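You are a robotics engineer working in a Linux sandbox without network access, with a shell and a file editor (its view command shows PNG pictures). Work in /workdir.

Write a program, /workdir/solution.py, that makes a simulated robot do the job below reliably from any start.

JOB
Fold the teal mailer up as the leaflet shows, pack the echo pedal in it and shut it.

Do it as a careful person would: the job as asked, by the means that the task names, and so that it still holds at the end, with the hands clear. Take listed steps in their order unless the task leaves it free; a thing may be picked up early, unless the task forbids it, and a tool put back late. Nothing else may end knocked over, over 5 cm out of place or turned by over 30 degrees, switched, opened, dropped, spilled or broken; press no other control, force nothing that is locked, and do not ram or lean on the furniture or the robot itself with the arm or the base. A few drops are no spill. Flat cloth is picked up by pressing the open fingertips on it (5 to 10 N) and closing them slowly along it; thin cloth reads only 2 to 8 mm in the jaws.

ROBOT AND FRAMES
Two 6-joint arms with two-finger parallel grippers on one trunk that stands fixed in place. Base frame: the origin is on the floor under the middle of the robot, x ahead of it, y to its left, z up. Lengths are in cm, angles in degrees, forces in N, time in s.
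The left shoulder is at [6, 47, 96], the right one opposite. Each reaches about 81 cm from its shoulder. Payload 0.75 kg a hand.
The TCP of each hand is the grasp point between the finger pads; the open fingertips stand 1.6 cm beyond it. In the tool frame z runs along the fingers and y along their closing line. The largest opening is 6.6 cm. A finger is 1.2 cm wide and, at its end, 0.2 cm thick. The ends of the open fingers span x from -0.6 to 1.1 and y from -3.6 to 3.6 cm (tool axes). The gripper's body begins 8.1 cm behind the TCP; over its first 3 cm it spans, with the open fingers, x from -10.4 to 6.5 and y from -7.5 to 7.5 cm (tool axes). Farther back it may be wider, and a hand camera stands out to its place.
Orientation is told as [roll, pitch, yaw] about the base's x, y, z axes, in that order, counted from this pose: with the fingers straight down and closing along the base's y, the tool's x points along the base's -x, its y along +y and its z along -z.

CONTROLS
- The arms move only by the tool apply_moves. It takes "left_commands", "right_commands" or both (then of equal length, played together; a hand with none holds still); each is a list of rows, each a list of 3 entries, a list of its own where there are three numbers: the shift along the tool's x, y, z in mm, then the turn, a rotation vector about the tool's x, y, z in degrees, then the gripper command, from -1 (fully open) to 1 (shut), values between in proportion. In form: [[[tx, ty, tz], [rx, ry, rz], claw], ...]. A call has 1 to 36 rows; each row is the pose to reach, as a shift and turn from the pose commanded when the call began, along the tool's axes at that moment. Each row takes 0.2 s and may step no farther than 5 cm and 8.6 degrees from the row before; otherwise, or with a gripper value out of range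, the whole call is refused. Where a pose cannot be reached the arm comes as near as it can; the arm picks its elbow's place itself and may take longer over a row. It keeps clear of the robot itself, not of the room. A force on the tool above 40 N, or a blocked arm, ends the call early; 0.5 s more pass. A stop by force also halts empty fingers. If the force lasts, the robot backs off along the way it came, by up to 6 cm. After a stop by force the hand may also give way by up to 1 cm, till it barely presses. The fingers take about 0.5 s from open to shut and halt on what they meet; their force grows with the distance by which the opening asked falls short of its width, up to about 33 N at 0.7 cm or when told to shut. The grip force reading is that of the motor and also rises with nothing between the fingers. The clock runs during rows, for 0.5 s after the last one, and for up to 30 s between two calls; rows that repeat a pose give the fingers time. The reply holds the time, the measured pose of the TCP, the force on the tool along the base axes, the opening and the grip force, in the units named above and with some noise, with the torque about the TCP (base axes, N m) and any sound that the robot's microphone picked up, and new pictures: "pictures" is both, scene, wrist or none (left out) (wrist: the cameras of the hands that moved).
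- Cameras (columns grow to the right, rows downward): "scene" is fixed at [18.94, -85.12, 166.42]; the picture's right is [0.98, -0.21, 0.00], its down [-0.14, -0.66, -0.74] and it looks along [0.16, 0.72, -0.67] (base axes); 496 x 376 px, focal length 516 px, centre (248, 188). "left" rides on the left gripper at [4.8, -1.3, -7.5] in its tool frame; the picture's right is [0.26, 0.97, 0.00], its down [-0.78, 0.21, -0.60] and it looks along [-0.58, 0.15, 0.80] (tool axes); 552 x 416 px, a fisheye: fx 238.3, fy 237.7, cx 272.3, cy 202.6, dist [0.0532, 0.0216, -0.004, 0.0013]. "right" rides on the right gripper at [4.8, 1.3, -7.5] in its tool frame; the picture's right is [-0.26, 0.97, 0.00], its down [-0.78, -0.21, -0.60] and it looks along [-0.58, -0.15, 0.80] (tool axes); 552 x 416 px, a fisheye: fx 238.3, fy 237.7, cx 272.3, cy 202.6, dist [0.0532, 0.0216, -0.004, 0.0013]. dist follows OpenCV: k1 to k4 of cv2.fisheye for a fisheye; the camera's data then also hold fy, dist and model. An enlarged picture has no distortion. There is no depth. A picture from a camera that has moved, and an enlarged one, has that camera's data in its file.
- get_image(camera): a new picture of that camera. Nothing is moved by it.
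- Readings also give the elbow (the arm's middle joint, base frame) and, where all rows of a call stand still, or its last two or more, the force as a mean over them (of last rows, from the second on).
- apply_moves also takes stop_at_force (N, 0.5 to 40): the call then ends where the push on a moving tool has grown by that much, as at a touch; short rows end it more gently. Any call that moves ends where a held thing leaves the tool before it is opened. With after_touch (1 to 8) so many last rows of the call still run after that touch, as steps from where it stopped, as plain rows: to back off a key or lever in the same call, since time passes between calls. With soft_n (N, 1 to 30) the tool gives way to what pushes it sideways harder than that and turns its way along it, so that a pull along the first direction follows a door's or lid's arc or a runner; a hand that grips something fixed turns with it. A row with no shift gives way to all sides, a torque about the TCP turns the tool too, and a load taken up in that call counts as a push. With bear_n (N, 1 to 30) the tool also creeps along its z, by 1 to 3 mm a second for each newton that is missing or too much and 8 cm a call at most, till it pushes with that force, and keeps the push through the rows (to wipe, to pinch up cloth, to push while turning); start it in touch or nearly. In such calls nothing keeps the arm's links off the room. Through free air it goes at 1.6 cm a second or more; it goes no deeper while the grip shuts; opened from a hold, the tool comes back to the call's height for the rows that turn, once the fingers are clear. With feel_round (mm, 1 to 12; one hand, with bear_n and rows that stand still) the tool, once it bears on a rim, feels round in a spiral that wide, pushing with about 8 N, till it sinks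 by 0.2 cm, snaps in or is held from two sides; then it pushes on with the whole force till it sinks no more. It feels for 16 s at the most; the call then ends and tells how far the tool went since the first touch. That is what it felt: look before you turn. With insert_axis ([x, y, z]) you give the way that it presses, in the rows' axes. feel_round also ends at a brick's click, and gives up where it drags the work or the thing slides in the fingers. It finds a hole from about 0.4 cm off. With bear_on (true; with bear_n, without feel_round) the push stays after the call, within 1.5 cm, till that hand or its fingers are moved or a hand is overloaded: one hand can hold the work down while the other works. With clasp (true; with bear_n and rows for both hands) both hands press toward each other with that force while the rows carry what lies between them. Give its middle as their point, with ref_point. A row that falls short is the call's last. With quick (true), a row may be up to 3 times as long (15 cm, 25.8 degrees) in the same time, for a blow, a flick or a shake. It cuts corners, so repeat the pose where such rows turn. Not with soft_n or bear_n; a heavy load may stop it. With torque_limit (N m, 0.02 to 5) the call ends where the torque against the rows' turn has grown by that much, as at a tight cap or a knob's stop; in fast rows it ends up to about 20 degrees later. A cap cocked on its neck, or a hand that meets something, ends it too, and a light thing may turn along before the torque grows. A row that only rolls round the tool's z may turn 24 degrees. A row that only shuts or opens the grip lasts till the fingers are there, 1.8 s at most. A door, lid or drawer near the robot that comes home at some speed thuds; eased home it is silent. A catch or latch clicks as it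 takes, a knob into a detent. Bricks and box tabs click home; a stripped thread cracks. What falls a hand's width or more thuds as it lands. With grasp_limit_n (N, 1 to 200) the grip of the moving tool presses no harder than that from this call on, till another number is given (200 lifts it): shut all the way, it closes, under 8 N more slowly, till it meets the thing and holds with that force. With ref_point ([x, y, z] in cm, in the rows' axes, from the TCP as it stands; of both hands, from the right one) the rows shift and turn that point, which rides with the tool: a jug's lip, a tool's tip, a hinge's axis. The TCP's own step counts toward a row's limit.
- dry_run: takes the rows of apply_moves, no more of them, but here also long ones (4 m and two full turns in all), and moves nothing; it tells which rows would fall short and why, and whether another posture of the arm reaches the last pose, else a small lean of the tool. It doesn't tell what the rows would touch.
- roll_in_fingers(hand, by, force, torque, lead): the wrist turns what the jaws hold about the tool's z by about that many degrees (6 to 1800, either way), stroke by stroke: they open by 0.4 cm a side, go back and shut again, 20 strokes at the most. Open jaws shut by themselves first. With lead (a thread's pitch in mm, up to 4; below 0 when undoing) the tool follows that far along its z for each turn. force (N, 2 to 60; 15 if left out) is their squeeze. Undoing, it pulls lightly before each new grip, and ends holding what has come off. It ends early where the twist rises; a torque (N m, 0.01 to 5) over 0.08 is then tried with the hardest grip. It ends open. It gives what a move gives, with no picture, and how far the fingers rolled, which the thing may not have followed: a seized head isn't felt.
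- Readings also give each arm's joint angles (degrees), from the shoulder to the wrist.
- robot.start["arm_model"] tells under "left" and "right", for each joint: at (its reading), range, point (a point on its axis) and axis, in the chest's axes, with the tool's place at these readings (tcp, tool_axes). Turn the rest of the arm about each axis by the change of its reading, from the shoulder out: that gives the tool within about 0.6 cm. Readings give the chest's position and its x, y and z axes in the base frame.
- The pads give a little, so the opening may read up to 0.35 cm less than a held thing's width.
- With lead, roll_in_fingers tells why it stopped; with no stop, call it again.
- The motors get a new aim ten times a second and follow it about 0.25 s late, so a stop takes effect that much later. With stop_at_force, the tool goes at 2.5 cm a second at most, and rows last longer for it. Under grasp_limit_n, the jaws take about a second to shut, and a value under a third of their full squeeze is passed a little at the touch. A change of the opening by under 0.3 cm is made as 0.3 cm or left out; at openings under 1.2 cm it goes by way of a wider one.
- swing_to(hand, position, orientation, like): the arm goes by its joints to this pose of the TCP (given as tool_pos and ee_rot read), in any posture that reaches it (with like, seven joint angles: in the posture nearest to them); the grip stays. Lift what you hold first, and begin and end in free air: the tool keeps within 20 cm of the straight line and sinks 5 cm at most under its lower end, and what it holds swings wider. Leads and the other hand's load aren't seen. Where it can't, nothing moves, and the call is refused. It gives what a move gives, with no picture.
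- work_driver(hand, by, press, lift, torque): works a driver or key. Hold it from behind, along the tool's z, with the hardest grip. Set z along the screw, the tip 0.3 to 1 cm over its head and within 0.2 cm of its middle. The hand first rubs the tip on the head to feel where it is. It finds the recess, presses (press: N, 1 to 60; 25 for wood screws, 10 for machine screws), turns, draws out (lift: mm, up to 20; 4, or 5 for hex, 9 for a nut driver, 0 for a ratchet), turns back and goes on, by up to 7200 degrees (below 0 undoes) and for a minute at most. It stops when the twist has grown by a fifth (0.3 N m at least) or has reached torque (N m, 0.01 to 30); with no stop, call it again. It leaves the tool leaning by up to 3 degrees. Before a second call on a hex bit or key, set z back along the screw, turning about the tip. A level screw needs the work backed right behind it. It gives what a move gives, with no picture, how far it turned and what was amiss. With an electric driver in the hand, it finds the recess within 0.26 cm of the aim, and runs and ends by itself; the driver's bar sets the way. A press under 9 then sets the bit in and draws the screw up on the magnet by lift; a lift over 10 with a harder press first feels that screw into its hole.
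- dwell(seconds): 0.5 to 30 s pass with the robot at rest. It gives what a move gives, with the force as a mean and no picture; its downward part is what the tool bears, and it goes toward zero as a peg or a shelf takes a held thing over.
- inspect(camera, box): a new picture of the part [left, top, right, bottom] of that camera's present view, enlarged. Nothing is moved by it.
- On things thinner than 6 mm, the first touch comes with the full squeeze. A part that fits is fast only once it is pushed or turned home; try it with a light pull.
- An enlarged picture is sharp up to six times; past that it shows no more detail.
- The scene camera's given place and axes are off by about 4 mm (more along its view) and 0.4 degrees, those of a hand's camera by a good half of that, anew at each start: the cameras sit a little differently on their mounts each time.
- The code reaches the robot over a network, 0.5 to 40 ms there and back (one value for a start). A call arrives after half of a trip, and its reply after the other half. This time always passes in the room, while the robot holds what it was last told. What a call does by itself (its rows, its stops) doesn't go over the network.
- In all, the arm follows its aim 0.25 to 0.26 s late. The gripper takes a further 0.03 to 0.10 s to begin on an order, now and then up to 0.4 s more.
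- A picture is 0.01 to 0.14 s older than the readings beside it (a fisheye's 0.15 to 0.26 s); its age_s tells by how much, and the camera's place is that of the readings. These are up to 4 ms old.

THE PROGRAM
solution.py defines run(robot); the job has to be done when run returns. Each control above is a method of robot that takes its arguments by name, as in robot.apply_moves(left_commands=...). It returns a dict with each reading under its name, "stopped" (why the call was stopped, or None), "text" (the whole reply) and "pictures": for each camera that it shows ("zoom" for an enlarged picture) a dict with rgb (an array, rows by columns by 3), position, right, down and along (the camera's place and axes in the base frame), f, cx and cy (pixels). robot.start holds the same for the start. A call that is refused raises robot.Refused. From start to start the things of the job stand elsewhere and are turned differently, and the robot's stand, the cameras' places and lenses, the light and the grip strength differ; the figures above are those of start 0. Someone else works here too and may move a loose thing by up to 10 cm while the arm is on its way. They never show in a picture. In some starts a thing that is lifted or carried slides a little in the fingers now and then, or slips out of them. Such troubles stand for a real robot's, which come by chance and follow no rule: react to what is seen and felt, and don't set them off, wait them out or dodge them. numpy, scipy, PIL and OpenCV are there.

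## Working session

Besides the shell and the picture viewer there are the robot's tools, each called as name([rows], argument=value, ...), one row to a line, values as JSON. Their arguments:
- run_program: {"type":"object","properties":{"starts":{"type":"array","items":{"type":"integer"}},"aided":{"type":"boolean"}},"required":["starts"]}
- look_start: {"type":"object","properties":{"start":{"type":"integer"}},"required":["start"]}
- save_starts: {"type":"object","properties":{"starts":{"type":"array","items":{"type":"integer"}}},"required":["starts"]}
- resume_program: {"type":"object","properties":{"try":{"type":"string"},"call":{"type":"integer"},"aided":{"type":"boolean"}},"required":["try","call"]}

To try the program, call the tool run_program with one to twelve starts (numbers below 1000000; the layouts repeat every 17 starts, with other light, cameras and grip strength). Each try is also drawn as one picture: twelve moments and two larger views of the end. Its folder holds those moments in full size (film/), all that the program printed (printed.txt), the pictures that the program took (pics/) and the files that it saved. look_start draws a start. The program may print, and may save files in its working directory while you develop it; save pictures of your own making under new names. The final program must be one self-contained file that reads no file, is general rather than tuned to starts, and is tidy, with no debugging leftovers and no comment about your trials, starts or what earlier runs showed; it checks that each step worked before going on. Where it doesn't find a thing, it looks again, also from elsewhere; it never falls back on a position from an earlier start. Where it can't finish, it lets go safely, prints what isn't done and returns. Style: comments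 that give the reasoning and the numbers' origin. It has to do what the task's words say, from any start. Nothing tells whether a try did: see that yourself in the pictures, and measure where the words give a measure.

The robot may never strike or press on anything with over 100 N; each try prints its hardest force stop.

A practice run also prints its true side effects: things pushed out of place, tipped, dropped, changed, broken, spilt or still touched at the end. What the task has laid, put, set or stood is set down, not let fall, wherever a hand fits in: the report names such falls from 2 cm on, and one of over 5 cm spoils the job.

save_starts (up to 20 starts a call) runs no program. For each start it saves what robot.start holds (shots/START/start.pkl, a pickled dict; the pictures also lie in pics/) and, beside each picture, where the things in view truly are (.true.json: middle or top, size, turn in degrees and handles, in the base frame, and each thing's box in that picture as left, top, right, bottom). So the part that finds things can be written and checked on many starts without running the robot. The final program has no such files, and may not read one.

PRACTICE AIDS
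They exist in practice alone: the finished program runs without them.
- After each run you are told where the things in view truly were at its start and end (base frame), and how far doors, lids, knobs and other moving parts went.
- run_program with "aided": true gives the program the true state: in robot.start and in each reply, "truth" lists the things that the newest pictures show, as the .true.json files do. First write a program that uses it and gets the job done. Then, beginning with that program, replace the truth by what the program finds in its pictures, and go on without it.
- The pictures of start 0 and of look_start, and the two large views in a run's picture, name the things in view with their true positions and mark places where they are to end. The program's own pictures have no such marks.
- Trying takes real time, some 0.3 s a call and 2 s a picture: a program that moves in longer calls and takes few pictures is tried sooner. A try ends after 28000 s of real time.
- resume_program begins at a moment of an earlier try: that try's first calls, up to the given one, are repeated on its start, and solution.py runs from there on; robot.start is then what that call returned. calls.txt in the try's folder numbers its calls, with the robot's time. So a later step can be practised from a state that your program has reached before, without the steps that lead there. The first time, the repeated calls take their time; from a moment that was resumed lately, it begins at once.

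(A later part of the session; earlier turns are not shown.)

```bash
cd /workdir; cat src/dev.py; cat e.py; cat src/e_job.py
```

```text
# ---- development harness
import pickle, os, time
np.set_printoptions(precision=2, suppress=True, linewidth=200)
TN={'front':'front wall','back':'back wall','lid':'lid','flap':'tuck flap'}
for _h in HANDS:
    for _a,_b in (('outer','outer wall'),('top','wall top'),('inner','inner wall'),('front ear','front ear'),('back ear','back ear'),('wing','lid wing')): TN[_h+' '+_a]=_h+' '+_b
def short(n): return n if ' ' not in n else n[0]+'.'+{'outer':'O','top':'W','inner':'I','front ear':'fe','back ear':'be','wing':'wg'}[n.split(' ',1)[1]]
def true_mailer(truth,prior=None):
    T={t['name']:t for t in truth}; ang=dict(prior.angles) if prior else dict.fromkeys(CREASES,0.); seen=[]
    for n,k in TN.items():
        if 'teal mailer '+k in T: ang[n]=T['teal mailer '+k]['now']; seen.append(n)
    for par,kids in (('front',['left front ear','right front ear']),('back',['left back ear','right back ear']),('left outer',['left top']),('right outer',['right top']),('lid',['flap','left wing','right wing'])):
        ks=[k for k in kids if k in seen]
        if par in seen or not ks or 'teal mailer' not in T or (par=='lid' and 'back' not in seen): continue
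        b=T['teal mailer']; pv=PANELS[ks[0]].pivot.copy()
        if b['tilt']>1: continue
        if 'ear' in ks[0]: pv[0]=8.73*(1 if par=='back' else -1)
        if 'wing' in ks[0]: pv[0]=16.99
        t=T['teal mailer '+TN[ks[0]]]; flat=lambda a: Mailer([*b['centre'][:2],74],b['yaw']+90,{**ang,par:a})
        cost=lambda a: np.sum((flat(a).point(ks[0],pv)-t['pivot'])**2)+(0 if 'outer' in par or ks[0]=='flap' else 100*np.sum((flat(a).frames()[ks[0]][0]@PANELS[ks[0]].axis-t['axis'])**2))
        a=min(range(-30,175,8),key=cost); ang[par]=min(np.arange(a-5,a+5.1,1.),key=cost); seen.append(par)
    m=Mailer([0,0,0],0,ang); A=[];B=[]
    for n in seen:
        if all(a in seen for a in ancestors(n)[1:]):
            pv=PANELS[n].pivot.copy()
            if 'ear' in n: pv[0]=8.73*(1 if 'back' in n else -1)
            if 'wing' in n: pv[0]=16.99
            A.append(m.point(n,pv)[:2]); B.append(T['teal mailer '+TN[n]]['pivot'][:2])
    if len(A)>=3:
        A=np.array(A)@[1,1j];B=np.array(B)@[1,1j]; z=((B-B.mean())*np.conj(A-A.mean())).sum(); z/=abs(z); c=B.mean()-z*A.mean()
        m=Mailer([c.real,c.imag,74],np.degrees(np.angle(z)),ang)
    elif 'teal mailer' in T: m=Mailer([*T['teal mailer']['centre'][:2],74],T['teal mailer']['yaw']+90,ang)
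    elif prior: m=prior.folded(ang)
    m.seen=seen; m.tilt=T.get('teal mailer',{}).get('tilt'); return m
def mstr(m):
    seen=getattr(m,'seen',CREASES)
    return f"[{m.place[0]:.2f} {m.place[1]:.2f} h{m.heading:.1f}{' TILT%s'%m.tilt if getattr(m,'tilt',0) else ''}] "+' '.join(f"{short(n)}{a:.0f}{'' if n in seen else '?'}" for n,a in m.angles.items() if abs(a)>=.7)
class Rec:
    def __init__(s,r,n0=0): s._r=r; s.start=r.start; s.Refused=r.Refused; s.n=n0; s.log=[('start',{},s._strip(r.start))]
    def _strip(s,rep): return {k:(v if k!='pictures' else {c:{a:x for a,x in p.items() if a!='rgb'} for c,p in v.items()}) for k,v in rep.items()}
    def __getattr__(s,n):
        f=getattr(s._r,n)
        def g(**k):
            rep=f(**k); s.n+=1; s.log.append((n,k,s._strip(rep)))
            if rep.get('stopped'):
                print('  STOP',s.n,rep['stopped'][:110]); s.stops=s.__dict__.get('stops',0)+1
                if s.stops>1: raise GiveUp('stops')
            for l in rep.get('text','').split('\n'):
                if 'sound' in l or 'heard' in l or 'short' in l: print('  >>',s.n,l[:200])
            return rep
        return g
    def dump(s): pickle.dump(s.log,open('log.pkl','wb'))
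CAL=[((30,18,22),(0,0,-20)),((34,16,14),(25,-8,30)),((32,14,14),(30,15,-50)),((38,16,14),(-5,10,-90)),((30,16,12),(-5,-25,-60)),((36,18,14),(40,-10,-10)),((34,18,18),(0,10,20))]
class Dev(Job):
    bias=np.zeros(3); dh=0.; tm=None
    def truth(s):
        r=s.hands.reply
        if 'sim' in r: s.tm=r['sim']
        elif r.get('truth'): s.tm=true_mailer(r['truth'],s.tm)
        return s.tm
    def snap(s,cams=('left','right')):
        if 'sim' in s.hands.reply: return s.truth()
        for c in cams:
            r=s.robot.get_image(camera=c); s.tm=true_mailer(r['truth'],s.tm)
        return s.tm
    said=None
    def note(s,t,cams=('left',)):
        m=s.snap(cams); H=s.hands; p=s.said=s.said or Mailer([0,0,0],0); seen=getattr(m,'seen',CREASES); out=[]
        if np.hypot(*(m.place-p.place)[:2])>.25 or abs(m.heading-p.heading)>1: out.append(f"[{m.place[0]:.1f} {m.place[1]:.1f} h{m.heading:.0f}]"); p.place,p.heading=m.place,m.heading
        if getattr(m,'tilt',0): out.append(f'TILT{m.tilt}')
        for n,a in m.angles.items():
            if abs(a-p.angles[n])>=1.5: out.append(f"{short(n)}{a:.0f}"); p.angles[n]=a
        for h in HANDS:
            e=s.mailer.local(H[h].pose()[0])-s.mailer.local(H[h].goal[0])
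            if abs(e).max()>.35: out.append(f"{h[0]}{e.round(1)}F{s.F(h)}".replace('  ',' '))
        print(s.robot.n,t,*out)
    def sync(s,cams=('scene','left','right')):
        m=s.snap(cams); s.mailer=Mailer(m.place+s.bias,m.heading+s.dh,m.angles); print(s.robot.n,'sync',mstr(m)); s.said=Mailer(m.place,m.heading,m.angles)
    def calibrate(s):
        H=s.hands; se=np.zeros(6); views=[]
        for h in HANDS: H.swing(h,np.array([30,SIDE[h]*22,98.]),lean(h,0,0,-20))
        if 'sim' in H.reply: s.mailer=s.truth(); return
        for k,(p,a) in enumerate(CAL):
            H.play({h:[(np.array([p[0],SIDE[h]*p[1],74+p[2]]),lean(h,*a),6.6,NO_PUSH)] for h in HANDS},pictures='both' if k==0 else 'wrist',rest=2)
            for h in HANDS: views.append(View(H.reply['pictures'][h],H[h]))
            if k==0: views.append(View(H.reply['pictures']['scene'],None,se))
        m=find_blank(views[:3],74.)
        m,a,b=fit(views,m,np.r_[2,2,.001,5,np.zeros(16)],(40,30,20,12,8,5,4,4),True)
        t=s.tm=true_mailer(s.robot.start['truth']); s.bias=m.place-t.place; s.dh=m.heading-t.heading; s.mailer=m; s.scene_error=se
        print('cal',a,b,s.bias,s.dh)
        for h in HANDS: H[h].goal=H[h].pose()+(6.6,)
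    def save(s):
        if 'sim' in s.hands.reply: return
        r=s.robot; rep=s.hands.reply; s.robot=s.hands.robot=s.hands.reply=None
        pickle.dump(({k:v for k,v in s.__dict__.items() if k not in('hands','mailer','tm','said')},{h:a.__dict__ for h,a in s.hands.arms.items()},[(m.place,m.heading,m.angles) for m in (s.mailer,s.tm)]),open(f'ck{r.n}.pkl','wb'))
        s.robot=s.hands.robot=r; s.hands.reply=rep; print('saved at call',r.n)
    def load(s,name,n):
        d,arms,ms=pickle.load(open(f'/workdir/runs/{name}/ck{n}.pkl','rb')); d.pop('robot',None); s.__dict__.update(d)
        for h in HANDS: s.hands[h].__dict__.update(arms[h])
        s.mailer,s.tm=[Mailer(*m) for m in ms]; s.robot.n=n
    def tip(s,h,finger=0):
        p,A=s.hands[h].pose(); return s.mailer.local(p+finger*SIDE[h]*s.hands[h].width/2*A[:,1])
    def feel(s,t,h,f): pass
    def F(s,h): return (s.hands[h].force@s.mailer.axes).round().astype(int)
def run(robot):
    if 'arm_model' not in robot.start: robot.start.update({k:v for k,v in pickle.load(open('/workdir/shots/7/start.pkl','rb')).items() if k=='arm_model'})
    robot=Rec(robot)
    try: steps(Dev(robot))
    except (GiveUp,Stopped) as e: print('GIVEUP',str(e)[:60])
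    finally: robot.dump()
SIM=dict(place=(38,1),heading=-2,angles={'back':83,'front':82,'left back ear':86,'right back ear':86,'left front ear':86,'right front ear':86})
def steps(J):
    if 'sim' in J.hands.reply: J.calibrate(); J.park(*HANDS)
    else:
        J.load('025_start10',89); J.look()
        for h in HANDS:
            J.park(h); J.fold_ears(h); J.look(); J.save()
        J.drag((38,1),0,(0,14),30,0)
    J.look(); J.save()
    for h in HANDS:
        J.park(h); J.hold_front(OTHER[h]); J.raise_side(h); J.save(); J.straighten(h); J.roll_side(h); J.let_front_go(OTHER[h]); J.look(); J.save()


# ----------------------------------------------------------------------------- the job

NO_PUSH = np.zeros(3)
TOWARD_LID = {"back": 1, "front": -1}


def lean(hand, out=0.0, back=0.0, roll=0.0):
    """Tool axes in the mailer's frame: rolled about the fingers, then leaned outward and toward the lid."""
    s = SIDE[hand]
    direction = np.array([np.tan(np.radians(back)), s * np.tan(np.radians(out)), 1.0])
    axis = np.cross(UP, direction)
    return rot(unit(axis) * np.degrees(np.arctan(np.linalg.norm(axis)))) @ rot((0, 0, s * roll)) @ DOWN


def between(a, b, share):
    return a @ rot(share * rotvec(a.T @ b))


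class Job:
    def __init__(self, robot):
        self.robot, self.hands = robot, Hands(robot)
        self.mailer = None

    def pose(self, hand, point, axes, opening=0.0, finger=0, push=NO_PUSH):
        """A path's entry, from the mailer's frame. finger: the outer (1) or inner (-1) fingertip goes to the point."""
        axes = self.mailer.axes @ axes
        tip = self.mailer.world(point) - finger * SIDE[hand] * opening / 2 * axes[:, 1]
        return tip, axes, opening, self.mailer.axes @ push

    def go(self, hand, path, **options):
        return self.hands.play({hand: path}, **options)

    def travel(self, goals, **options):
        """Through free air: the fingertips go straight, and the wrist turns as its joints would, within their ranges."""
        paths = {}
        for hand, (tip, axes, opening, _) in goals.items():
            arm = self.hands[hand]
            a, b = arm.solve(*arm.goal[:2])[0], arm.solve(tip, axes)[0]
            paths[hand] = [(arm.goal[0] + f * (tip - arm.goal[0]), arm.chain(a + f * (b - a))[1],
                            arm.goal[2] + f * (opening - arm.goal[2]), NO_PUSH) for f in np.linspace(0, 1, 5)[1:]]
        return self.hands.play(paths, speed=20, turn_speed=40, **options)

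    def park(self, *hands):
        self.travel({hand: self.pose(hand, (0, SIDE[hand] * 24, 16), lean(hand, 35, 0, -20), MAX_OPEN) for hand in hands})

    def look(self):
        self.travel({hand: self.pose(hand, (-5, SIDE[hand] * 13, 19), lean(hand, 33, -3, -10), MAX_OPEN) for hand in HANDS})
        self.sync()

    def hold(self, hand, point, axes, height=5.0, force=14.0):
        """Pin the card to the table with the shut fingertips."""
        u, v = point
        at = lambda p, push=NO_PUSH: self.pose(hand, p, axes, 1.2, -np.sign(round(axes[2, 1], 1)) * SIDE[hand], push)
        self.travel({hand: at((u, v, 1.3) - height * axes[:, 2])})
        self.go(hand, [at((u, v, 1.3))])
        self.go(hand, [at((u, v, CARD)), at((u, v, CARD), -force * UP)], speed=4, rest=0)

    def back_off(self, hand, distance=5.0):
        tip, axes, opening = self.hands[hand].goal
        return tip - distance * axes[:, 2], axes, opening, NO_PUSH

    def release(self, hand, distance=5.0):
        """Straight up first: a fingertip that leaves sideways takes the card along."""
        tip, axes, opening = self.hands[hand].goal
        return [(tip, axes, opening, NO_PUSH), (tip + UP, axes, opening, NO_PUSH), (tip + UP - distance * axes[:, 2], axes, opening, NO_PUSH)]

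    def drag(self, place, heading, point, out, back):
        """Slide the mailer over the table under the fingertips of both hands."""
        def both(height, push=NO_PUSH):
            return {hand: [(self.mailer.world((point[0], SIDE[hand] * point[1], height)), lean(hand, out, back), 0.0, push)]
                    for hand in HANDS}
        start = self.mailer
        self.hands.play(both(9.0))
        self.hands.play(both(1.5))
        self.hands.play(both(CARD, -4 * UP), speed=4, rest=0)
        paths = {hand: [] for hand in HANDS}
        shift, turn = np.array([*place, start.place[2]]) - start.place, heading - start.heading
        last = both(CARD)
        for f in np.linspace(0, 1, 7)[1:]:
            self.mailer = Mailer(start.place + f * shift, start.heading + f * turn, start.angles)
            now = both(CARD)
            for hand in HANDS:
                paths[hand].append(now[hand][0][:3] + (4 * unit(now[hand][0][0] - last[hand][0][0]) - 4 * UP,))
            last = now
        self.hands.play(paths, speed=5)
        self.hands.play({hand: self.release(hand, 6) for hand in HANDS})

    def on(self, name, angle, flat):
        """Where a point of the flat panel is, in the mailer's frame, once its crease is at that angle."""
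        return self.mailer.local(self.mailer.folded({name: angle}).point(name, flat))

    def prise(self, hand, name, edge, axes, bite=1.1, to=50.0):
        """Lift a flat panel by its cut edge: a fingertip pushes on the edge and friction takes it up the arc."""
        edge, inward = np.array([*edge, 0.0]), np.cross(PANELS[name].axis, UP)
        finger = -np.sign(axes[2, 1]) * SIDE[hand]
        at = lambda point: self.pose(hand, point, axes, MAX_OPEN, finger)
        self.travel({hand: at(edge - 1.2 * inward + 5 * UP)})
        self.go(hand, [at(edge - 1.2 * inward + 1.2 * UP)])
        self.go(hand, [at(edge - 1.2 * inward - 0.5 * UP)], speed=3)
        self.feel("table", hand, finger)
        low = (self.fingertip(hand, finger)[2] - 0.2) * UP
        self.go(hand, [at(edge - 1.0 * inward + low), at(edge + 0.8 * inward + low)], speed=3)
        self.feel("edge", hand, finger)
        self.go(hand, [at(self.on(name, a, edge + bite * inward) + low) for a in np.linspace(0, to, 7)[1:]], speed=4)
        self.note("up", (hand,))
        self.go(hand, [at(self.on(name, to, edge - 1.5 * inward)), at(edge - 2.0 * inward + 3 * UP)], speed=8)

    def fingertip(self, hand, finger=0):
        tip, axes = self.hands[hand].pose()
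        return self.mailer.local(tip + finger * SIDE[hand] * self.hands[hand].width / 2 * axes[:, 1])

    def wait(self, seconds):
        self.hands.take(self.robot.dwell(seconds=seconds))

    def on_ear(self, hand, wall, angles, opening=0.0, out=0.0, slant=37.0):
        """The hand's pose as it holds an ear by its faces, with the wall and the ear at these angles."""
        name, s, t = f"{hand} {wall} ear", SIDE[hand], TOWARD_LID[wall]
        turn, shift = self.mailer.folded({wall: angles[0], name: angles[1]}).frames()[name]
        z, x = np.array([-t * sin(slant), -s * cos(slant), 0]), np.array([t * cos(slant), -s * sin(slant), 0])
        axes = turn @ np.column_stack([x, np.cross(z, x), z])
        return shift + turn @ (t * 9.0, s * 12.4, CARD / 2) - out * axes[:, 2], axes, opening, NO_PUSH

    def raise_wall(self, hand, wall, to=150.0):
        other, s, t = OTHER[hand], SIDE[hand], TOWARD_LID[wall]
        ear = f"{hand} {wall} ear"
        self.hold(other, (t * 8.3, -s * 4.5), lean(other, 20, 8), 6)
        for k in range(3):
            self.prise(hand, ear, (t * 8.3, s * 15.0), lean(hand, 28))
            self.sync((hand,))
            if self.mailer.angles[ear] > 9:
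                break
        else:
            raise GiveUp(wall)
        axes = self.on_ear(hand, wall, (0, 45))[1]
        up = axes[:, 1] * np.sign(axes[2, 1])
        low = lambda v, z, w=MAX_OPEN: (self.mailer.world((t * (9.0 + 0.3 * (v - 12)), s * v, z)) + w / 2 * up, axes, w, NO_PUSH)
        self.go(hand, [self.back_off(hand, 4)])
        self.travel({hand: low(16.5, 5)})
        self.go(hand, [low(16, 0.7)], speed=8)
        self.go(hand, [low(14, 0.7), low(12.2, 1.2), low(11.6, 2.1, 4.0)] + [self.on_ear(hand, wall, (0, 45), w) for w in (1, 0, 0)], speed=5)
        self.note("clamped", (hand,))
        self.go(other, self.release(other, 8))
        self.park(other)
        at = lambda a: self.on_ear(hand, wall, (a, np.interp(a, (0, 30, 90, 150), (45, 32, 0, -24))))
        self.go(hand, [at(a) for a in np.linspace(10, to, 11)], speed=6)
        self.wait(6)
        self.note("flat", (hand,))
        self.go(hand, [at(a) for a in (135, 120, 105, 90)], speed=6)
        self.go(hand, [self.on_ear(hand, wall, (90, 0), 3.0), self.on_ear(hand, wall, (90, 0), 3.0, out=8)])

    def fold_ear(self, hand, wall, to=154.0):
        name, s, toward = f"{hand} {wall} ear", SIDE[hand], 1 if wall == "back" else -1

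        def at(a):
            if wall == "back":
                axes, point = lean(hand, 56, -np.interp(a, (60, 150), (0, 28))), (8.4, s * 13.6, -0.5)
            else:
                axes, point = lean(hand, 15, -10, 90), (-8.6, s * 13.5, -1.1)
            return self.pose(hand, self.on(name, a, point), axes)
        if self.mailer.angles[wall] < 65:
            raise GiveUp(wall)
        first = at(-15)
        self.travel({hand: (first[0] - 7 * first[1][:, 2], *first[1:])})
        self.go(hand, [first], speed=8)
        self.go(hand, [at(a) for a in np.linspace(0, to, 12)], speed=5)
        self.wait(4)
        self.note(name, (hand,))
        self.go(hand, [at(a) for a in np.linspace(to, 70, 6)[1:]], speed=6)
        self.go(hand, [self.back_off(hand, 9)])

    def fold_ears(self, hand):
        other = OTHER[hand]
        self.hold(other, (0.0, SIDE[other] * 13.5), lean(other, 30), 6)
        for wall in ("back", "front"):
            self.fold_ear(hand, wall)
            self.park(hand)
        self.go(other, self.release(other, 8))

    def on_front(self, hand, opening=0.0, out=0.0, lift=0.0, press=0.0):
        """The hand's pose as it holds the front wall by its faces."""
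        axes = lean(hand, 25, 0, -90)
        return self.pose(hand, np.array([-5.9 + 0.1 * lift, SIDE[hand] * 4.5, 2.4 + lift]) - out * axes[:, 2], axes, opening, push=-press * UP)

    def hold_front(self, hand):
        self.travel({hand: self.on_front(hand, 4.0, 7.0)})
        self.go(hand, [self.on_front(hand, 4.0), self.on_front(hand), self.on_front(hand)], speed=8)

    def let_front_go(self, hand):
        self.go(hand, [self.on_front(hand, 3.0), self.on_front(hand, 3.0, 8.0)])

    def raise_side(self, hand):
        other, s, u = OTHER[hand], SIDE[hand], -3.0
        up, down = self.on_front(other, lift=3.0), self.on_front(other)
        low = lambda v, z: self.pose(hand, (u, s * v, z), lean(hand, 45), MAX_OPEN, 1)
        behind = lambda a: self.pose(hand, self.on(hand + " outer", a, (u, s * 19.0, -0.1)), lean(hand, np.interp(a, (20, 75), (45, 30))), MAX_OPEN, 1)
        self.travel({hand: low(24.5, 8)})
        self.hands.play({hand: [low(23.5, 0.8), low(20.0, 0.8)], other: [up, up]}, speed=8)
        self.note("under", (hand,))
        self.hands.play({hand: [behind(12), behind(20)], other: [down, self.on_front(other, press=10)]}, speed=4)
        self.go(hand, [behind(a) for a in np.linspace(30, 84, 6)], speed=6)
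        self.wait(2)
        self.note("raised", (hand,))
        self.go(hand, [behind(60), behind(40), low(22, 9)], speed=8)
        self.note("rest", (hand,))

    def straighten(self, hand):
        s = SIDE[hand]
        at = lambda u, v: self.pose(hand, (u, s * v, 12.5), lean(hand, 60))
        self.travel({hand: at(3, 21)})
        self.go(hand, [at(15, 19), at(15, 10)], speed=12)
        self.go(hand, [at(5, 10)], speed=6)
        self.note("back", (hand,))
        self.go(hand, [at(9, 10), at(9, 19)], speed=8)
        self.note('left', (hand,))

    def roll_side(self, hand):
        s, u = SIDE[hand], -2.0
        at = lambda v, z, out, opening: self.pose(hand, (u, s * v, z), lean(hand, out, np.interp(out, (3, 30), (-14, 0))), opening, 1)
        self.travel({hand: at(23, 10, 45, 2)})
        self.go(hand, [at(22, 2, 55, 2)], speed=12)
        # (outer fingertip's v and height, lean, opening)
        steps = [(17, 1.7, 55, 2), (14.0, 2.0, 55, 3.2), (12.3, 3.4, 55, 4.5), (10.5, 4.2, 55, 5.3), (10.2, 4.3, 45, 5.3), (10.1, 4.3, 30, 5.0),
                 (10.1, 4.3, 15, 4.7), (10.1, 4.2, 3, 4.5), (10.1, 3.0, 2, 3.9), (10.1, 2.3, 1, 2.8)]
        for k in range(0, 10, 2):
            self.go(hand, [at(*step) for step in steps[k:k + 2]], speed=5)
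            self.note("over", (hand,))
        self.go(hand, [at(9.95, 1.9, 0, w) for w in (1.8, 1.0, 0.5, 0.5)], speed=4)
        self.wait(1)
        self.note("pinched", (hand,))
        self.go(hand, [self.pose(hand, (u, s * 9.5, 1.9), lean(hand, 0, -14), w) for w in (3,)])
        self.go(hand, [self.back_off(hand, 9)])
```

```bash
cd /workdir; cat src/a_geom.py src/b_arm.py src/c_mailer.py src/d_see.py
```

```text
import cv2
import numpy as np
from scipy.spatial.transform import Rotation

HANDS = ("left", "right")
SIDE = {"left": 1, "right": -1}
OTHER = {"left": "right", "right": "left"}
UP = np.array([0.0, 0.0, 1.0])


class GiveUp(Exception):
    """A step could not be done; the text says what is left undone."""


class Stopped(Exception):
    """The robot ended a call early."""


# ----------------------------------------------------------------------------- geometry

def rot(vector):
    """Rotation matrix of a rotation vector in degrees."""
    return cv2.Rodrigues(np.radians(np.array(vector, float)))[0]


def rotvec(matrix):
    return Rotation.from_matrix(matrix).as_rotvec(degrees=True)


def unit(vector):
    vector = np.array(vector, float)
    return vector / (np.linalg.norm(vector, axis=-1, keepdims=True) + 1e-12)


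def cos(degrees):
    return np.cos(np.radians(degrees))


def sin(degrees):
    return np.sin(np.radians(degrees))


def wrap(degrees, period=360.0):
    return (degrees + period / 2) % period - period / 2


def inside(polygon, points):
    """Which of the 2-D points lie in the polygon (even-odd rule)."""
    a, b = polygon, np.roll(polygon, -1, 0)
    x, y = points[:, :1], points[:, 1:2]
    cut = (b[:, 0] - a[:, 0]) * (y - a[:, 1]) / (b[:, 1] - a[:, 1] + 1e-12) + a[:, 0]
    return (((a[:, 1] > y) != (b[:, 1] > y)) & (x < cut)).sum(1) % 2 == 1


# ----------------------------------------------------------------------------- arms

# Link sizes (cm) as robot.start["arm_model"] gives them: the elbow stands 30 cm up and 6 cm ahead of the shoulder.
UPPER_ARM, FOREARM, WRIST_TO_TCP = np.array([6.0, 0.0, 30.0]), 30.0, 19.96
DOWN = np.diag([-1.0, 1.0, -1.0])                       # tool axes at roll = pitch = yaw = 0
FLANGE = np.array([[0.0, 0, 1], [0, 1, 0], [-1, 0, 0]])  # tool axes in the last link's frame
TIP = np.array([0.25, 0.0, 1.6])                        # midway between the fingertips, in the tool frame
MAX_OPEN = 6.6
# A joint stops short of its command by its friction, and the shoulder also sags (degrees, command against reading).
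# The shoulder's share of both grows with the weight it bears (per N m).
FRICTION, FRICTION_PER_LOAD = np.array([0.14, 0.62, 0.45, 0.25, 0.25, 0.2]), np.array([0, 0.074, 0, 0, 0, 0])
SAG, SAG_PER_LOAD = np.array([0.0, 0.33, 0.18, 0.0, 0.1, 0.0]), np.array([0, 0.14, 0, 0, 0, 0])
STIFFNESS = np.array([2.5, 4.0, 6.5, 1.25, 2.3, 0.3])    # N m per degree


class Arm:
    """One arm's kinematics. Poses are true ones (fingertip place, tool axes): the joints' offsets are added in."""

    def __init__(self, hand, reply):
        self.hand, self.side = hand, SIDE[hand]
        self.shoulder = np.round(np.array(reply["chest position"]) + reply["arm_model"][hand]["point"][1], 1)
        self.offset = np.zeros(6)   # true joint angle minus its reading
        self.mount = np.zeros(6)    # the camera's shift and turn on its mount, in tool axes
        self.read(reply)
        self.command = self.read_pose()   # the TCP pose that the robot was last told
        self.goal = self.pose() + (self.width,)
        self.push = np.zeros(3)

    def read(self, reply):
        self.tcp = np.array(reply[self.hand + "_tool_pos"], float)
        self.axes = Rotation.from_euler("xyz", reply[self.hand + "_ee_rot"], degrees=True).as_matrix() @ DOWN
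        self.joints = np.delete(np.array(reply[self.hand + "_joint angles"], float), 2)
        self.width = reply[self.hand + "_gripper_width"]
        self.force = np.array(reply[self.hand + "_wrist_force"], float)

    def read_pose(self):
        return self.tcp.copy(), self.axes.copy()

    def chain(self, q):
        """TCP, tool axes, and each joint's point and axis at the joint angles q."""
        s = self.side
        turns = [(0, 0, -s * q[0]), (0, q[1], 0), (0, q[2] - 90, 0), (-s * q[3], 0, 0), (0, q[4], 0), (-s * q[5], 0, 0)]
        local = [(0, 0, -s), (0, 1, 0), (0, 1, 0), (-s, 0, 0), (0, 1, 0), (-s, 0, 0)]
        links = {1: UPPER_ARM, 3: (FOREARM, 0, 0), 5: (WRIST_TO_TCP, 0, 0)}
        p, frame, points, axes = self.shoulder, np.eye(3), [], []
        for j in range(6):
            points.append(p)
            axes.append(frame @ local[j])
            frame = frame @ rot(turns[j])
            p = p + frame @ links.get(j, (0, 0, 0))
        return p, frame @ FLANGE, np.array(points), np.array(axes)

    def jacobian(self, q, point):
        """Shift (cm) of a point that rides with the tool, and the tool's turn, per degree of each joint."""
        _, _, points, axes = self.chain(q)
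        return np.vstack([np.radians(np.cross(axes, point - points)).T, axes.T])

    def load(self, q):
        """The arm's weight about the shoulder (N m), from 0.8 kg at the elbow, 0.7 at the wrist and 0.6 in the hand."""
        p, axes, points, joint_axes = self.chain(q)
        moment = np.array([0.8, 0.7, 0.6]) @ (np.array([points[2], points[4], p - 11 * axes[:, 2]]) - self.shoulder)
        return -0.0981 * np.cross(joint_axes[1], moment)[2]

    def solve(self, tip, axes):
        """Joint angles (elbow up) that put the fingertips there, and how far the wrist is short of full stretch."""
        wrist = tip - axes @ TIP - WRIST_TO_TCP * axes[:, 2] - self.shoulder
        upper, crank = np.linalg.norm(UPPER_ARM), np.degrees(np.arctan2(UPPER_ARM[0], UPPER_ARM[2]))
        slack = upper + FOREARM - np.linalg.norm(wrist)
        d = upper + FOREARM - max(slack, 0.2)
        heading = np.degrees(np.arctan2(wrist[1], wrist[0]))
        rise = np.degrees(np.arctan2(wrist[2], np.hypot(wrist[0], wrist[1])))
        lift = 90 - crank - rise - np.degrees(np.arccos((upper ** 2 + d ** 2 - FOREARM ** 2) / (2 * upper * d)))
        elbow = 180 + crank - np.degrees(np.arccos((upper ** 2 + FOREARM ** 2 - d ** 2) / (2 * upper * FOREARM)))
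        forearm = rot((0, 0, heading)) @ rot((0, lift + elbow - 90, 0))
        a, b, c = Rotation.from_matrix(forearm.T @ axes @ FLANGE.T).as_euler("XYX", degrees=True)
        return np.array([-self.side * heading, lift, elbow, -self.side * a, b, -self.side * c]), slack

    def correction(self, joints):
        """The rigid motion (turn, shift) that takes the tool as read to the tool as it truly is."""
        p, axes = self.chain(joints)[:2]
        true_p, true_axes = self.chain(joints + self.offset)[:2]
        turn = true_axes @ axes.T
        return turn, true_p - turn @ p

    def pose(self):
        turn, shift = self.correction(self.joints)
        return turn @ (self.tcp + self.axes @ TIP) + shift, turn @ self.axes


class Hands:
    """Plays paths of true fingertip poses on one or both arms."""

    def __init__(self, robot):
        self.robot = robot
        self.arms = {hand: Arm(hand, robot.start) for hand in HANDS}
        self.reply = robot.start

    def __getitem__(self, hand):
        return self.arms[hand]

    def take(self, reply):
        self.reply = reply
        for arm in self.arms.values():
            arm.read(reply)

    def swing(self, hand, tip, axes):
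        """Go by swing_to, which also tells exactly what pose is commanded."""
        arm = self[hand]
        q = arm.solve(tip, axes)[0]
        q = q - arm.offset - SAG - SAG_PER_LOAD * arm.load(q)
        p, told = arm.chain(q)[:2]
        angles = Rotation.from_matrix(told @ DOWN).as_euler("xyz", degrees=True)
        self.take(self.robot.swing_to(hand=hand, position=p.tolist(), orientation=angles.tolist(),
                                      like=np.insert(q, 2, 0).tolist()))
        arm.command, arm.goal, arm.push = (p, told), (tip, axes, arm.goal[2]), np.zeros(3)

    def play(self, paths, speed=12.0, turn_speed=35.0, rest=1, pictures=None, **options):
        """paths: hand -> list of (tip, axes, opening, push in N), played together."""
        rows = self.spread(paths, 0.2 * speed, 0.2 * turn_speed)
        commands = {hand: self.commands(self[hand], rows[hand], rest) for hand in paths}
        queue = list(zip(*commands.values()))
        told = [self[hand].command for hand in paths]
        queue = within_limits(told, queue)
        for first in range(0, len(queue), 36):
            part, arguments = queue[first:first + 36], dict(options)
            for k, hand in enumerate(paths):
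                p0, axes0 = self[hand].command
                arguments[hand + "_commands"] = [
                    [(10 * axes0.T @ (row[k][0] - p0)).tolist(), rotvec(axes0.T @ row[k][1]).tolist(),
                     float(np.clip(1 - 2 * row[k][2] / MAX_OPEN, -1, 1))] for row in part]
            if pictures and first + 36 >= len(queue):
                arguments["pictures"] = pictures
            self.take(self.robot.apply_moves(**arguments))
            for k, hand in enumerate(paths):
                self[hand].command = part[-1][k][:2]
            if self.reply["stopped"]:
                # A stop leaves the measured pose as the commanded one.
                for arm in self.arms.values():
                    arm.command, arm.goal, arm.push = arm.read_pose(), arm.pose() + (arm.goal[2],), np.zeros(3)
                raise Stopped(self.reply["stopped"])
        for hand in paths:
            self[hand].goal, self[hand].push = rows[hand][-1][:3], rows[hand][-1][3]

    def spread(self, paths, step, turn_step):
        """Fill the paths in with rows no farther apart than step (cm) and turn_step (degrees)."""
        rows = {hand: [self[hand].goal + (self[hand].push,)] for hand in paths}
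        for points in zip(*paths.values()):
            legs = {hand: (rows[hand][-1], point) for hand, point in zip(paths, points)}
            count = max(max(np.linalg.norm(b[0] - a[0]) / step, np.linalg.norm(rotvec(a[1].T @ b[1])) / turn_step,
                            abs(b[2] - a[2]) / 2.5, np.linalg.norm(b[3] - a[3]) / 6, 1) for a, b in legs.values())
            count = int(np.ceil(count - 1e-6))
            for hand, (a, b) in legs.items():
                turn = rotvec(a[1].T @ b[1])
                for f in np.arange(1, count + 1) / count:
                    rows[hand].append((a[0] + f * (b[0] - a[0]), a[1] @ rot(f * turn), a[2] + f * (b[2] - a[2]),
                                       a[3] + f * (b[3] - a[3])))
        return rows

    @staticmethod
    def commands(arm, rows, rest):
        """TCP commands for the rows: each joint is led by its friction while it moves, and by the push asked for."""
        q = np.array([arm.solve(tip, axes)[0] for tip, axes, _, _ in rows])
        give = np.array([0.573 * arm.jacobian(a, row[0])[:3].T @ row[3] / STIFFNESS for a, row in zip(q, rows)])
        load = np.array([[arm.load(a)] for a in q[1:]])
        lead = np.tanh(np.diff(q + 0.15 * give, axis=0) / 0.05) * (FRICTION + FRICTION_PER_LOAD * load)
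        aims = q[1:] + give[1:] - arm.offset - SAG - SAG_PER_LOAD * load
        # The last lead is kept till the joints have arrived and then dropped, or they would creep on past the goal.
        aims = np.vstack([aims + lead] + [aims[-1] + lead[-1]] * rest + [aims[-1]])
        widths = [row[2] for row in rows[1:]] + [rows[-1][2]] * (rest + 1)
        return [arm.chain(aim)[:2] + (width,) for aim, width in zip(aims, widths)]


def within_limits(told, queue):
    """Split any row that would step farther than a row may (5 cm, 8.6 degrees)."""
    result = []
    for row in queue:
        count = int(np.ceil(max(max(np.linalg.norm(b[0] - a[0]) / 4.9, np.linalg.norm(rotvec(a[1].T @ b[1])) / 8.5, 1)
                                for a, b in zip(told, row))))
        for f in np.arange(1, count + 1) / count:
            result.append([(a[0] + f * (b[0] - a[0]), a[1] @ rot(f * rotvec(a[1].T @ b[1])), b[2])
                           for a, b in zip(told, row)])
        told = row
    return result


# ----------------------------------------------------------------------------- the mailer

CARD = 0.3   # thickness (cm)


class Panel:
    """A stiff piece of the blank: its outline when flat, and the crease by which it hangs on its parent."""

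    def __init__(self, parent, outline, pivot, axis):
        self.parent, self.outline = parent, np.array(outline, float)
        self.pivot, self.axis = np.array([*pivot, CARD / 2]), np.array([*axis, 0.0])


def cutting_pattern():
    """The blank as measured on rectified pictures, in cm: u from the base's middle toward the lid, v to the left."""
    def mirrored(half, axis):
        other = np.array(half, float)[::-1]
        other[:, axis] *= -1
        return np.vstack([half, other])

    panels = {
        "base": Panel(None, mirrored([(-5.9, 9.83), (5.9, 9.83)], 1), (0, 0), (1, 0)),
        "front": Panel("base", mirrored([(-5.9, 9.55), (-11.38, 9.55), (-11.38, 1.0), (-10.7, 0.7), (-10.4, 0.1)], 1),
                       (-5.9, 0), (0, 1)),
        "back": Panel("base", mirrored([(5.9, 9.55), (11.39, 9.55)], 1), (5.9, 0), (0, -1)),
        "lid": Panel("back", mirrored([(11.39, 8.75), (22.9, 8.75)], 1), (11.39, 0), (0, -1)),
        "flap": Panel("lid", mirrored([(22.88, 8.27), (25.6, 8.27), (26.44, 8.1), (27.15, 7.62), (27.63, 6.9),
                                       (27.8, 6.07)], 1), (22.88, 0), (0, -1))}
    ear = np.array([(6.2, 9.49), (6.2, 14.6), (6.6, 15.0), (9.6, 15.0), (10.98, 12.5), (11.2, 9.49)])
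    wing = [(11.7, 8.7), (11.8, 9.45), (12.25, 10.25), (12.95, 11.0), (13.8, 11.66), (15.05, 12.52), (16.45, 13.33),
            (20.6, 13.33), (22.2, 8.7)]
    inner = mirrored([(5.62, 16.02), (5.35, 21.33), (4.2, 21.33), (4.05, 21.6), (2.15, 21.6), (2.0, 21.33)], 0)
    for hand, s in SIDE.items():
        for name, parent, outline, crease in (
                ("outer", "base", mirrored([(6.05, 9.83), (6.05, 15.34)], 0), 9.83),
                ("top", hand + " outer", mirrored([(5.65, 15.34), (5.62, 16.02)], 0), 15.34),
                ("inner", hand + " top", inner, 16.02),
                ("front ear", "front", ear * (-1, 1), 9.49),
                ("back ear", "back", ear, 9.49),
                ("wing", "lid", wing, 8.7)):
            panels[f"{hand} {name}"] = Panel(parent, np.array(outline) * (1, s), (0, s * crease), (s, 0))
    return panels


PANELS = cutting_pattern()
NAMES = list(PANELS)
CREASES = NAMES[1:]


def ancestors(name):
    return [] if name == "base" else [name] + ancestors(PANELS[name].parent)


def cut_edges(step=0.4):
    """Points along the cut edges of the flat blank: panel number, place, direction along and direction outward."""
    number, place, along, outward = [], [], [], []
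    for k, panel in enumerate(PANELS.values()):
        for a, b in zip(panel.outline, np.roll(panel.outline, -1, 0)):
            t, count = unit(b - a), max(1, round(np.linalg.norm(b - a) / step))
            n = np.array([t[1], -t[0]])
            n = -n if inside(panel.outline, ((a + b) / 2 + 0.02 * n)[None])[0] else n
            points = a + (np.arange(count)[:, None] + 0.5) / count * (b - a)
            creased = np.any([inside(other.outline, points + 0.08 * n) for other in PANELS.values()], 0)
            for point in points[~creased]:
                number.append(k)
                place.append([*point, CARD / 2])
                along.append([*t, 0])
                outward.append([*n, 0])
    return np.array(number), np.array(place), np.array(along), np.array(outward)


EDGE_PANEL, EDGE_PLACE, EDGE_ALONG, EDGE_OUT = cut_edges()
# MOVED_BY[panel, crease]: whether folding that crease moves that panel.
MOVED_BY = np.array([[crease in ancestors(name) for crease in CREASES] for name in NAMES])


class Mailer:
    """Where the mailer lies and how far each crease is folded (degrees, 0 flat, 90 as in the finished box)."""

    def __init__(self, place, heading, angles=None):
        self.place, self.heading = np.array(place, float), float(heading)
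        self.angles = dict(angles or dict.fromkeys(CREASES, 0.0))

    def folded(self, angles):
        return Mailer(self.place, self.heading, {**self.angles, **angles})

    @property
    def axes(self):
        return rot((0, 0, self.heading))

    def world(self, point):
        return self.place + np.asarray(point, float) @ self.axes.T

    def local(self, point):
        return (np.asarray(point, float) - self.place) @ self.axes

    def frames(self):
        """For each panel, the turn and shift that take it from the flat pattern to the base frame."""
        frames = {"base": (self.axes, self.place)}
        for name in CREASES:
            panel = PANELS[name]
            turn, shift = frames[panel.parent]
            fold = rot(panel.axis * self.angles[name])
            frames[name] = turn @ fold, shift + turn @ (panel.pivot - fold @ panel.pivot)
        return frames

    def point(self, name, flat):
        """Where a point (u, v, height over the table) of the flat panel now is."""
        turn, shift = self.frames()[name]
        return shift + turn @ np.array(flat, float)


# ----------------------------------------------------------------------------- seeing

def sample(image, pixels):
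    """The image's values at these pixels; NaN off the picture."""
    pixels = np.asarray(pixels, np.float32)
    flat = pixels.reshape(-1, 2)
    flat = np.vstack([flat, np.zeros((-len(flat) % 512 or 512, 2), np.float32)]).reshape(-1, 512, 2)
    values = cv2.remap(image, flat, None, cv2.INTER_LINEAR, borderMode=cv2.BORDER_CONSTANT, borderValue=[np.nan] * 4)
    return values.reshape(-1, *image.shape[2:])[:pixels.size // 2].reshape(pixels.shape[:-1] + image.shape[2:])


class View:
    """A picture, and the place and axes (right, down, along) of its camera once the known errors are taken out."""

    def __init__(self, picture, arm=None, scene_error=None):
        self.lens = {key: picture.get(key) for key in ("f", "fy", "cx", "cy", "dist", "model")}
        self.told = np.array(picture["position"]), np.column_stack([picture[k] for k in ("right", "down", "along")])
        self.arm, self.scene_error = arm, scene_error
        if arm:
            self.joints, self.tool = arm.joints.copy(), arm.axes.copy()
        self.jitter = np.zeros(6)   # what is left for this picture alone: shift and turn in the base frame
        self.rgb = cv2.GaussianBlur(picture["rgb"].astype(np.float32), (0, 0), 0.7)
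        self.bright = self.rgb.mean(-1)
        # Green minus red is strongly positive on the card and negative on wood, floor and pedal, in any light.
        self.teal = self.rgb[..., 1] - self.rgb[..., 0]
        self.update()

    def update(self):
        p, axes = self.told
        if self.arm:
            turn, shift = self.arm.correction(self.joints)
            p = turn @ (p + self.tool @ self.arm.mount[:3]) + shift
            axes = turn @ rot(self.tool @ self.arm.mount[3:]) @ axes
        else:
            p, axes = p + self.scene_error[:3], rot(self.scene_error[3:]) @ axes
        self.place, self.axes = p + self.jitter[:3], rot(self.jitter[3:]) @ axes

    def project(self, points):
        x, y, z = np.moveaxis((np.asarray(points, float) - self.place) @ self.axes, -1, 0)
        lens = self.lens
        if lens["model"] == "fisheye":
            r = np.hypot(x, y) + 1e-9
            t = np.arctan2(r, z)
            scale = t * (1 + sum(k * t ** (2 * i + 2) for i, k in enumerate(lens["dist"]))) / r
            scale = np.where(t < 1.2, scale, 1e4 / r)   # the lens's circle ends at about 70 degrees
            return np.stack([lens["cx"] + lens["f"] * scale * x, lens["cy"] + lens["fy"] * scale * y], -1)
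        z = np.maximum(z, 1e-3)
        return np.stack([lens["cx"] + lens["f"] * x / z, lens["cy"] + lens["f"] * y / z], -1)


def table_grid(height, step):
    xs, ys = np.arange(0, 90, step), np.arange(-60, 60, step)
    return np.stack([*np.meshgrid(xs, ys), np.full((len(ys), len(xs)), height)], -1)


def find_blank(views, height, step=0.75):
    """Rough place of the flat blank: its outline is slid and turned over a map of the table's teal and bare spots."""
    grid = table_grid(height, step)
    votes = 0
    for view in views:
        pixels = view.project(grid)
        bright = np.nan_to_num(sample(view.bright, pixels))
        tint = np.nan_to_num(sample(view.teal, pixels)) / (bright + 15)
        votes = votes + np.where(tint > 0.25, 1.0, np.where((tint < -0.05) & (bright > 70), -1.0, 0.0))
    votes = np.clip(votes, -1, 1).astype(np.float32)
    half, best = int(30 / step), (0, None)
    for heading in range(-180, 180, 3):
        shape = np.zeros((2 * half + 1, 2 * half + 1), np.float32)
        for panel in PANELS.values():
            corners = half + panel.outline @ rot((0, 0, heading))[:2, :2].T / step
            cv2.fillPoly(shape, [np.round(16 * corners).astype(np.int32)], 1.0, shift=4)
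        rim = cv2.dilate(shape, np.ones((7, 7), np.uint8)) - shape
        score = cv2.filter2D(votes, -1, shape - rim, borderType=cv2.BORDER_CONSTANT) / (shape.sum() + rim.sum())
        if score.max() > best[0]:
            best = score.max(), Mailer(grid[np.unravel_index(score.argmax(), score.shape)], heading)
    return best[1] if best[0] > 0.35 else None


class Outline:
    """The mailer's cut edges as one view should see them."""

    def __init__(self, view, mailer):
        frames = mailer.frames()
        turns, shifts = (np.array([frames[name][k] for name in NAMES]) for k in (0, 1))
        turn = turns[EDGE_PANEL]
        middle = shifts[EDGE_PANEL] + np.einsum("nij,nj->ni", turn, EDGE_PLACE)
        along, out = (np.einsum("nij,nj->ni", turn, d) for d in (EDGE_ALONG, EDGE_OUT))
        to_camera = unit(view.place - middle)
        facing = (turn[:, :, 2] * to_camera).sum(1)
        self.points = middle + turn[:, :, 2] * (np.sign(facing) * CARD / 2)[:, None]
        self.pixels = view.project(self.points)
        across = unit(view.project(self.points + 0.05 * along) - self.pixels)[:, ::-1] * (1, -1)
        sign = np.sign(((view.project(self.points + 0.05 * out) - self.pixels) * across).sum(1))
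        self.normals = across * sign[:, None]
        # Pixels that each point moves along its normal for a centimetre along x, y and z.
        self.gain = np.stack([((view.project(self.points + 0.01 * d) - self.pixels) * self.normals).sum(1) / 0.01
                              for d in np.eye(3)], 1)
        height, width = view.teal.shape
        self.seen = (self.pixels > 3).all(1) & (self.pixels < (width - 4, height - 4)).all(1) & (abs(facing) > 0.15)
        self.seen &= ~hidden(frames, view.place, self.points)
        # The edge is an outline against the table only if nothing of the mailer lies just beyond it.
        beyond = self.points + 0.7 * unit(self.gain)
        self.against_table = ~hidden(frames, view.place, view.place + 3 * (beyond - view.place))
        pivots = np.array([frames[name][1] + frames[name][0] @ PANELS[name].pivot for name in CREASES])
        axes = np.array([frames[name][0] @ PANELS[name].axis for name in CREASES])
        swing = np.radians(np.cross(axes, self.points[:, None] - pivots)) * MOVED_BY[EDGE_PANEL][..., None]
        spin = np.radians(np.cross(UP, self.points - mailer.place))
        self.by_mailer = np.column_stack([self.gain, (self.gain * spin).sum(1), (self.gain[:, None] * swing).sum(2)])
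        self.by_camera = -np.column_stack([self.gain, np.radians(np.cross(self.points - view.place, self.gain))])


def hidden(frames, eye, points):
    """Which of the points lie behind a panel, seen from the eye."""
    result = np.zeros(len(points), bool)
    for name, (turn, shift) in frames.items():
        a, b = (eye - shift) @ turn, (points - shift) @ turn
        face = CARD if a[2] > CARD / 2 else 0.0
        f = (face - a[2]) / (b[:, 2] - a[2] + 1e-12)
        between = (f > 0) & ((1 - f) * np.linalg.norm(b - a, axis=1) > 0.1)
        if between.any():
            result[between] |= inside(PANELS[name].outline, (a + f[between, None] * (b[between] - a))[:, :2])
    return result


def match_edges(view, outline, reach):
    """For the outline's points: how many pixels outward the picture's edge lies, and which points found one."""
    index = np.flatnonzero(outline.seen & outline.against_table)
    steps = np.arange(-reach - 4, reach + 4.1, 0.5)
    pixels = outline.pixels[index, None] + steps[:, None] * outline.normals[index, None]
    teal, bright = sample(view.teal, pixels), sample(view.bright, pixels)
    tint = teal / (bright + 15)
    drop = np.nan_to_num(teal[:, 6:-10] - teal[:, 10:-6])
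    fits = (tint[:, :-16] > 0.15) & (tint[:, 16:] < -0.03) & (bright[:, 16:] > 45)
    score = np.where(fits, drop, 0) * np.exp(-0.5 * (steps[8:-8] / reach) ** 2)
    best, around = score.argmax(1), np.arange(-4, 5)
    near = np.take_along_axis(drop, np.clip(best[:, None] + around, 0, drop.shape[1] - 1), 1)
    weight = np.maximum(near - 0.5 * near[:, 4:5], 0)
    offset = steps[8:-8][best] + 0.5 * (weight * around).sum(1) / (weight.sum(1) + 1e-9)
    found = score.max(1, initial=0) > 5
    return index[found], offset[found]


# How far the calibration's parts may be off (cm and degrees), from the robot's description.
OFFSET_SPREAD = np.array([1.0, 1.0, 1.0, 2.5, 2.0, 2.5])
MOUNT_SPREAD = np.array([0.25] * 3 + [0.25] * 3)
SCENE_SPREAD = np.array([0.6] * 3 + [0.4] * 3)
JITTER_SPREAD = np.array([0.05] * 3 + [0.1] * 3)


def fit(views, mailer, spread, reaches, calibrate=False):
    """Move the mailer's model onto its edges in the views (robust Gauss-Newton). Returns it and the share that fits.

    spread: how far x, y, table height, heading and each crease may be from the given mailer.
    With calibrate, the arms' joint offsets and the cameras' errors are fitted too.
    """
    state = np.array([*mailer.place, mailer.heading, *mailer.angles.values()])
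    blocks = [(state, state.copy(), np.maximum(spread, 1e-4))]
    if calibrate:
        for view in views:
            parts = ([(view.arm.offset, OFFSET_SPREAD), (view.arm.mount, MOUNT_SPREAD)] if view.arm
                     else [(view.scene_error, SCENE_SPREAD)])
            blocks += [(value, np.zeros(6), sigma) for value, sigma in parts if not any(value is b[0] for b in blocks)]
    blocks += [(view.jitter, np.zeros(6), JITTER_SPREAD * (1 if view.arm else 0.3)) for view in views]
    starts = np.cumsum([0] + [len(block[0]) for block in blocks])
    column = {id(block[0]): slice(a, b) for block, a, b in zip(blocks, starts, starts[1:])}
    stiffness = np.concatenate([block[2] for block in blocks]) ** -2.0
    for reach in reaches:
        rows, offsets = [], []
        for view in views:
            outline = Outline(view, mailer)
            index, offset = match_edges(view, outline, reach)
            row, by_camera = np.zeros((len(index), starts[-1])), outline.by_camera[index]
            row[:, column[id(state)]], row[:, column[id(view.jitter)]] = outline.by_mailer[index], by_camera
            if calibrate and view.arm:
                row[:, column[id(view.arm.offset)]] = by_camera @ view.arm.jacobian(view.joints + view.arm.offset, view.place)
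                row[:, column[id(view.arm.mount)]] = by_camera @ np.kron(np.eye(2), view.tool)
            elif calibrate:
                row[:, column[id(view.scene_error)]] = by_camera
            rows.append(row)
            offsets.append(offset)
        rows, offsets = np.vstack(rows), np.concatenate(offsets)
        pull = stiffness * np.concatenate([mean - value for value, mean, _ in blocks])
        noise, step = max(0.7, reach / 5), np.zeros(starts[-1])
        for k in range(6):
            weight = noise ** -2 / (1 + ((offsets - rows @ step) / (noise * (3 if k < 2 else 1))) ** 2)
            information = rows.T @ (rows * weight[:, None]) + np.diag(stiffness)
            step = np.linalg.solve(information, rows.T @ (weight * offsets) + pull)
        for value, _, _ in blocks:
            value += step[column[id(value)]]
        for view in views:
            view.update()
        mailer = Mailer(state[:3], state[3], zip(CREASES, state[4:]))
    mailer.error = np.sqrt(np.diag(np.linalg.inv(information))[:len(state)])
    return mailer, int((abs(offsets - rows @ step) < 1.2).sum()), len(offsets)
```

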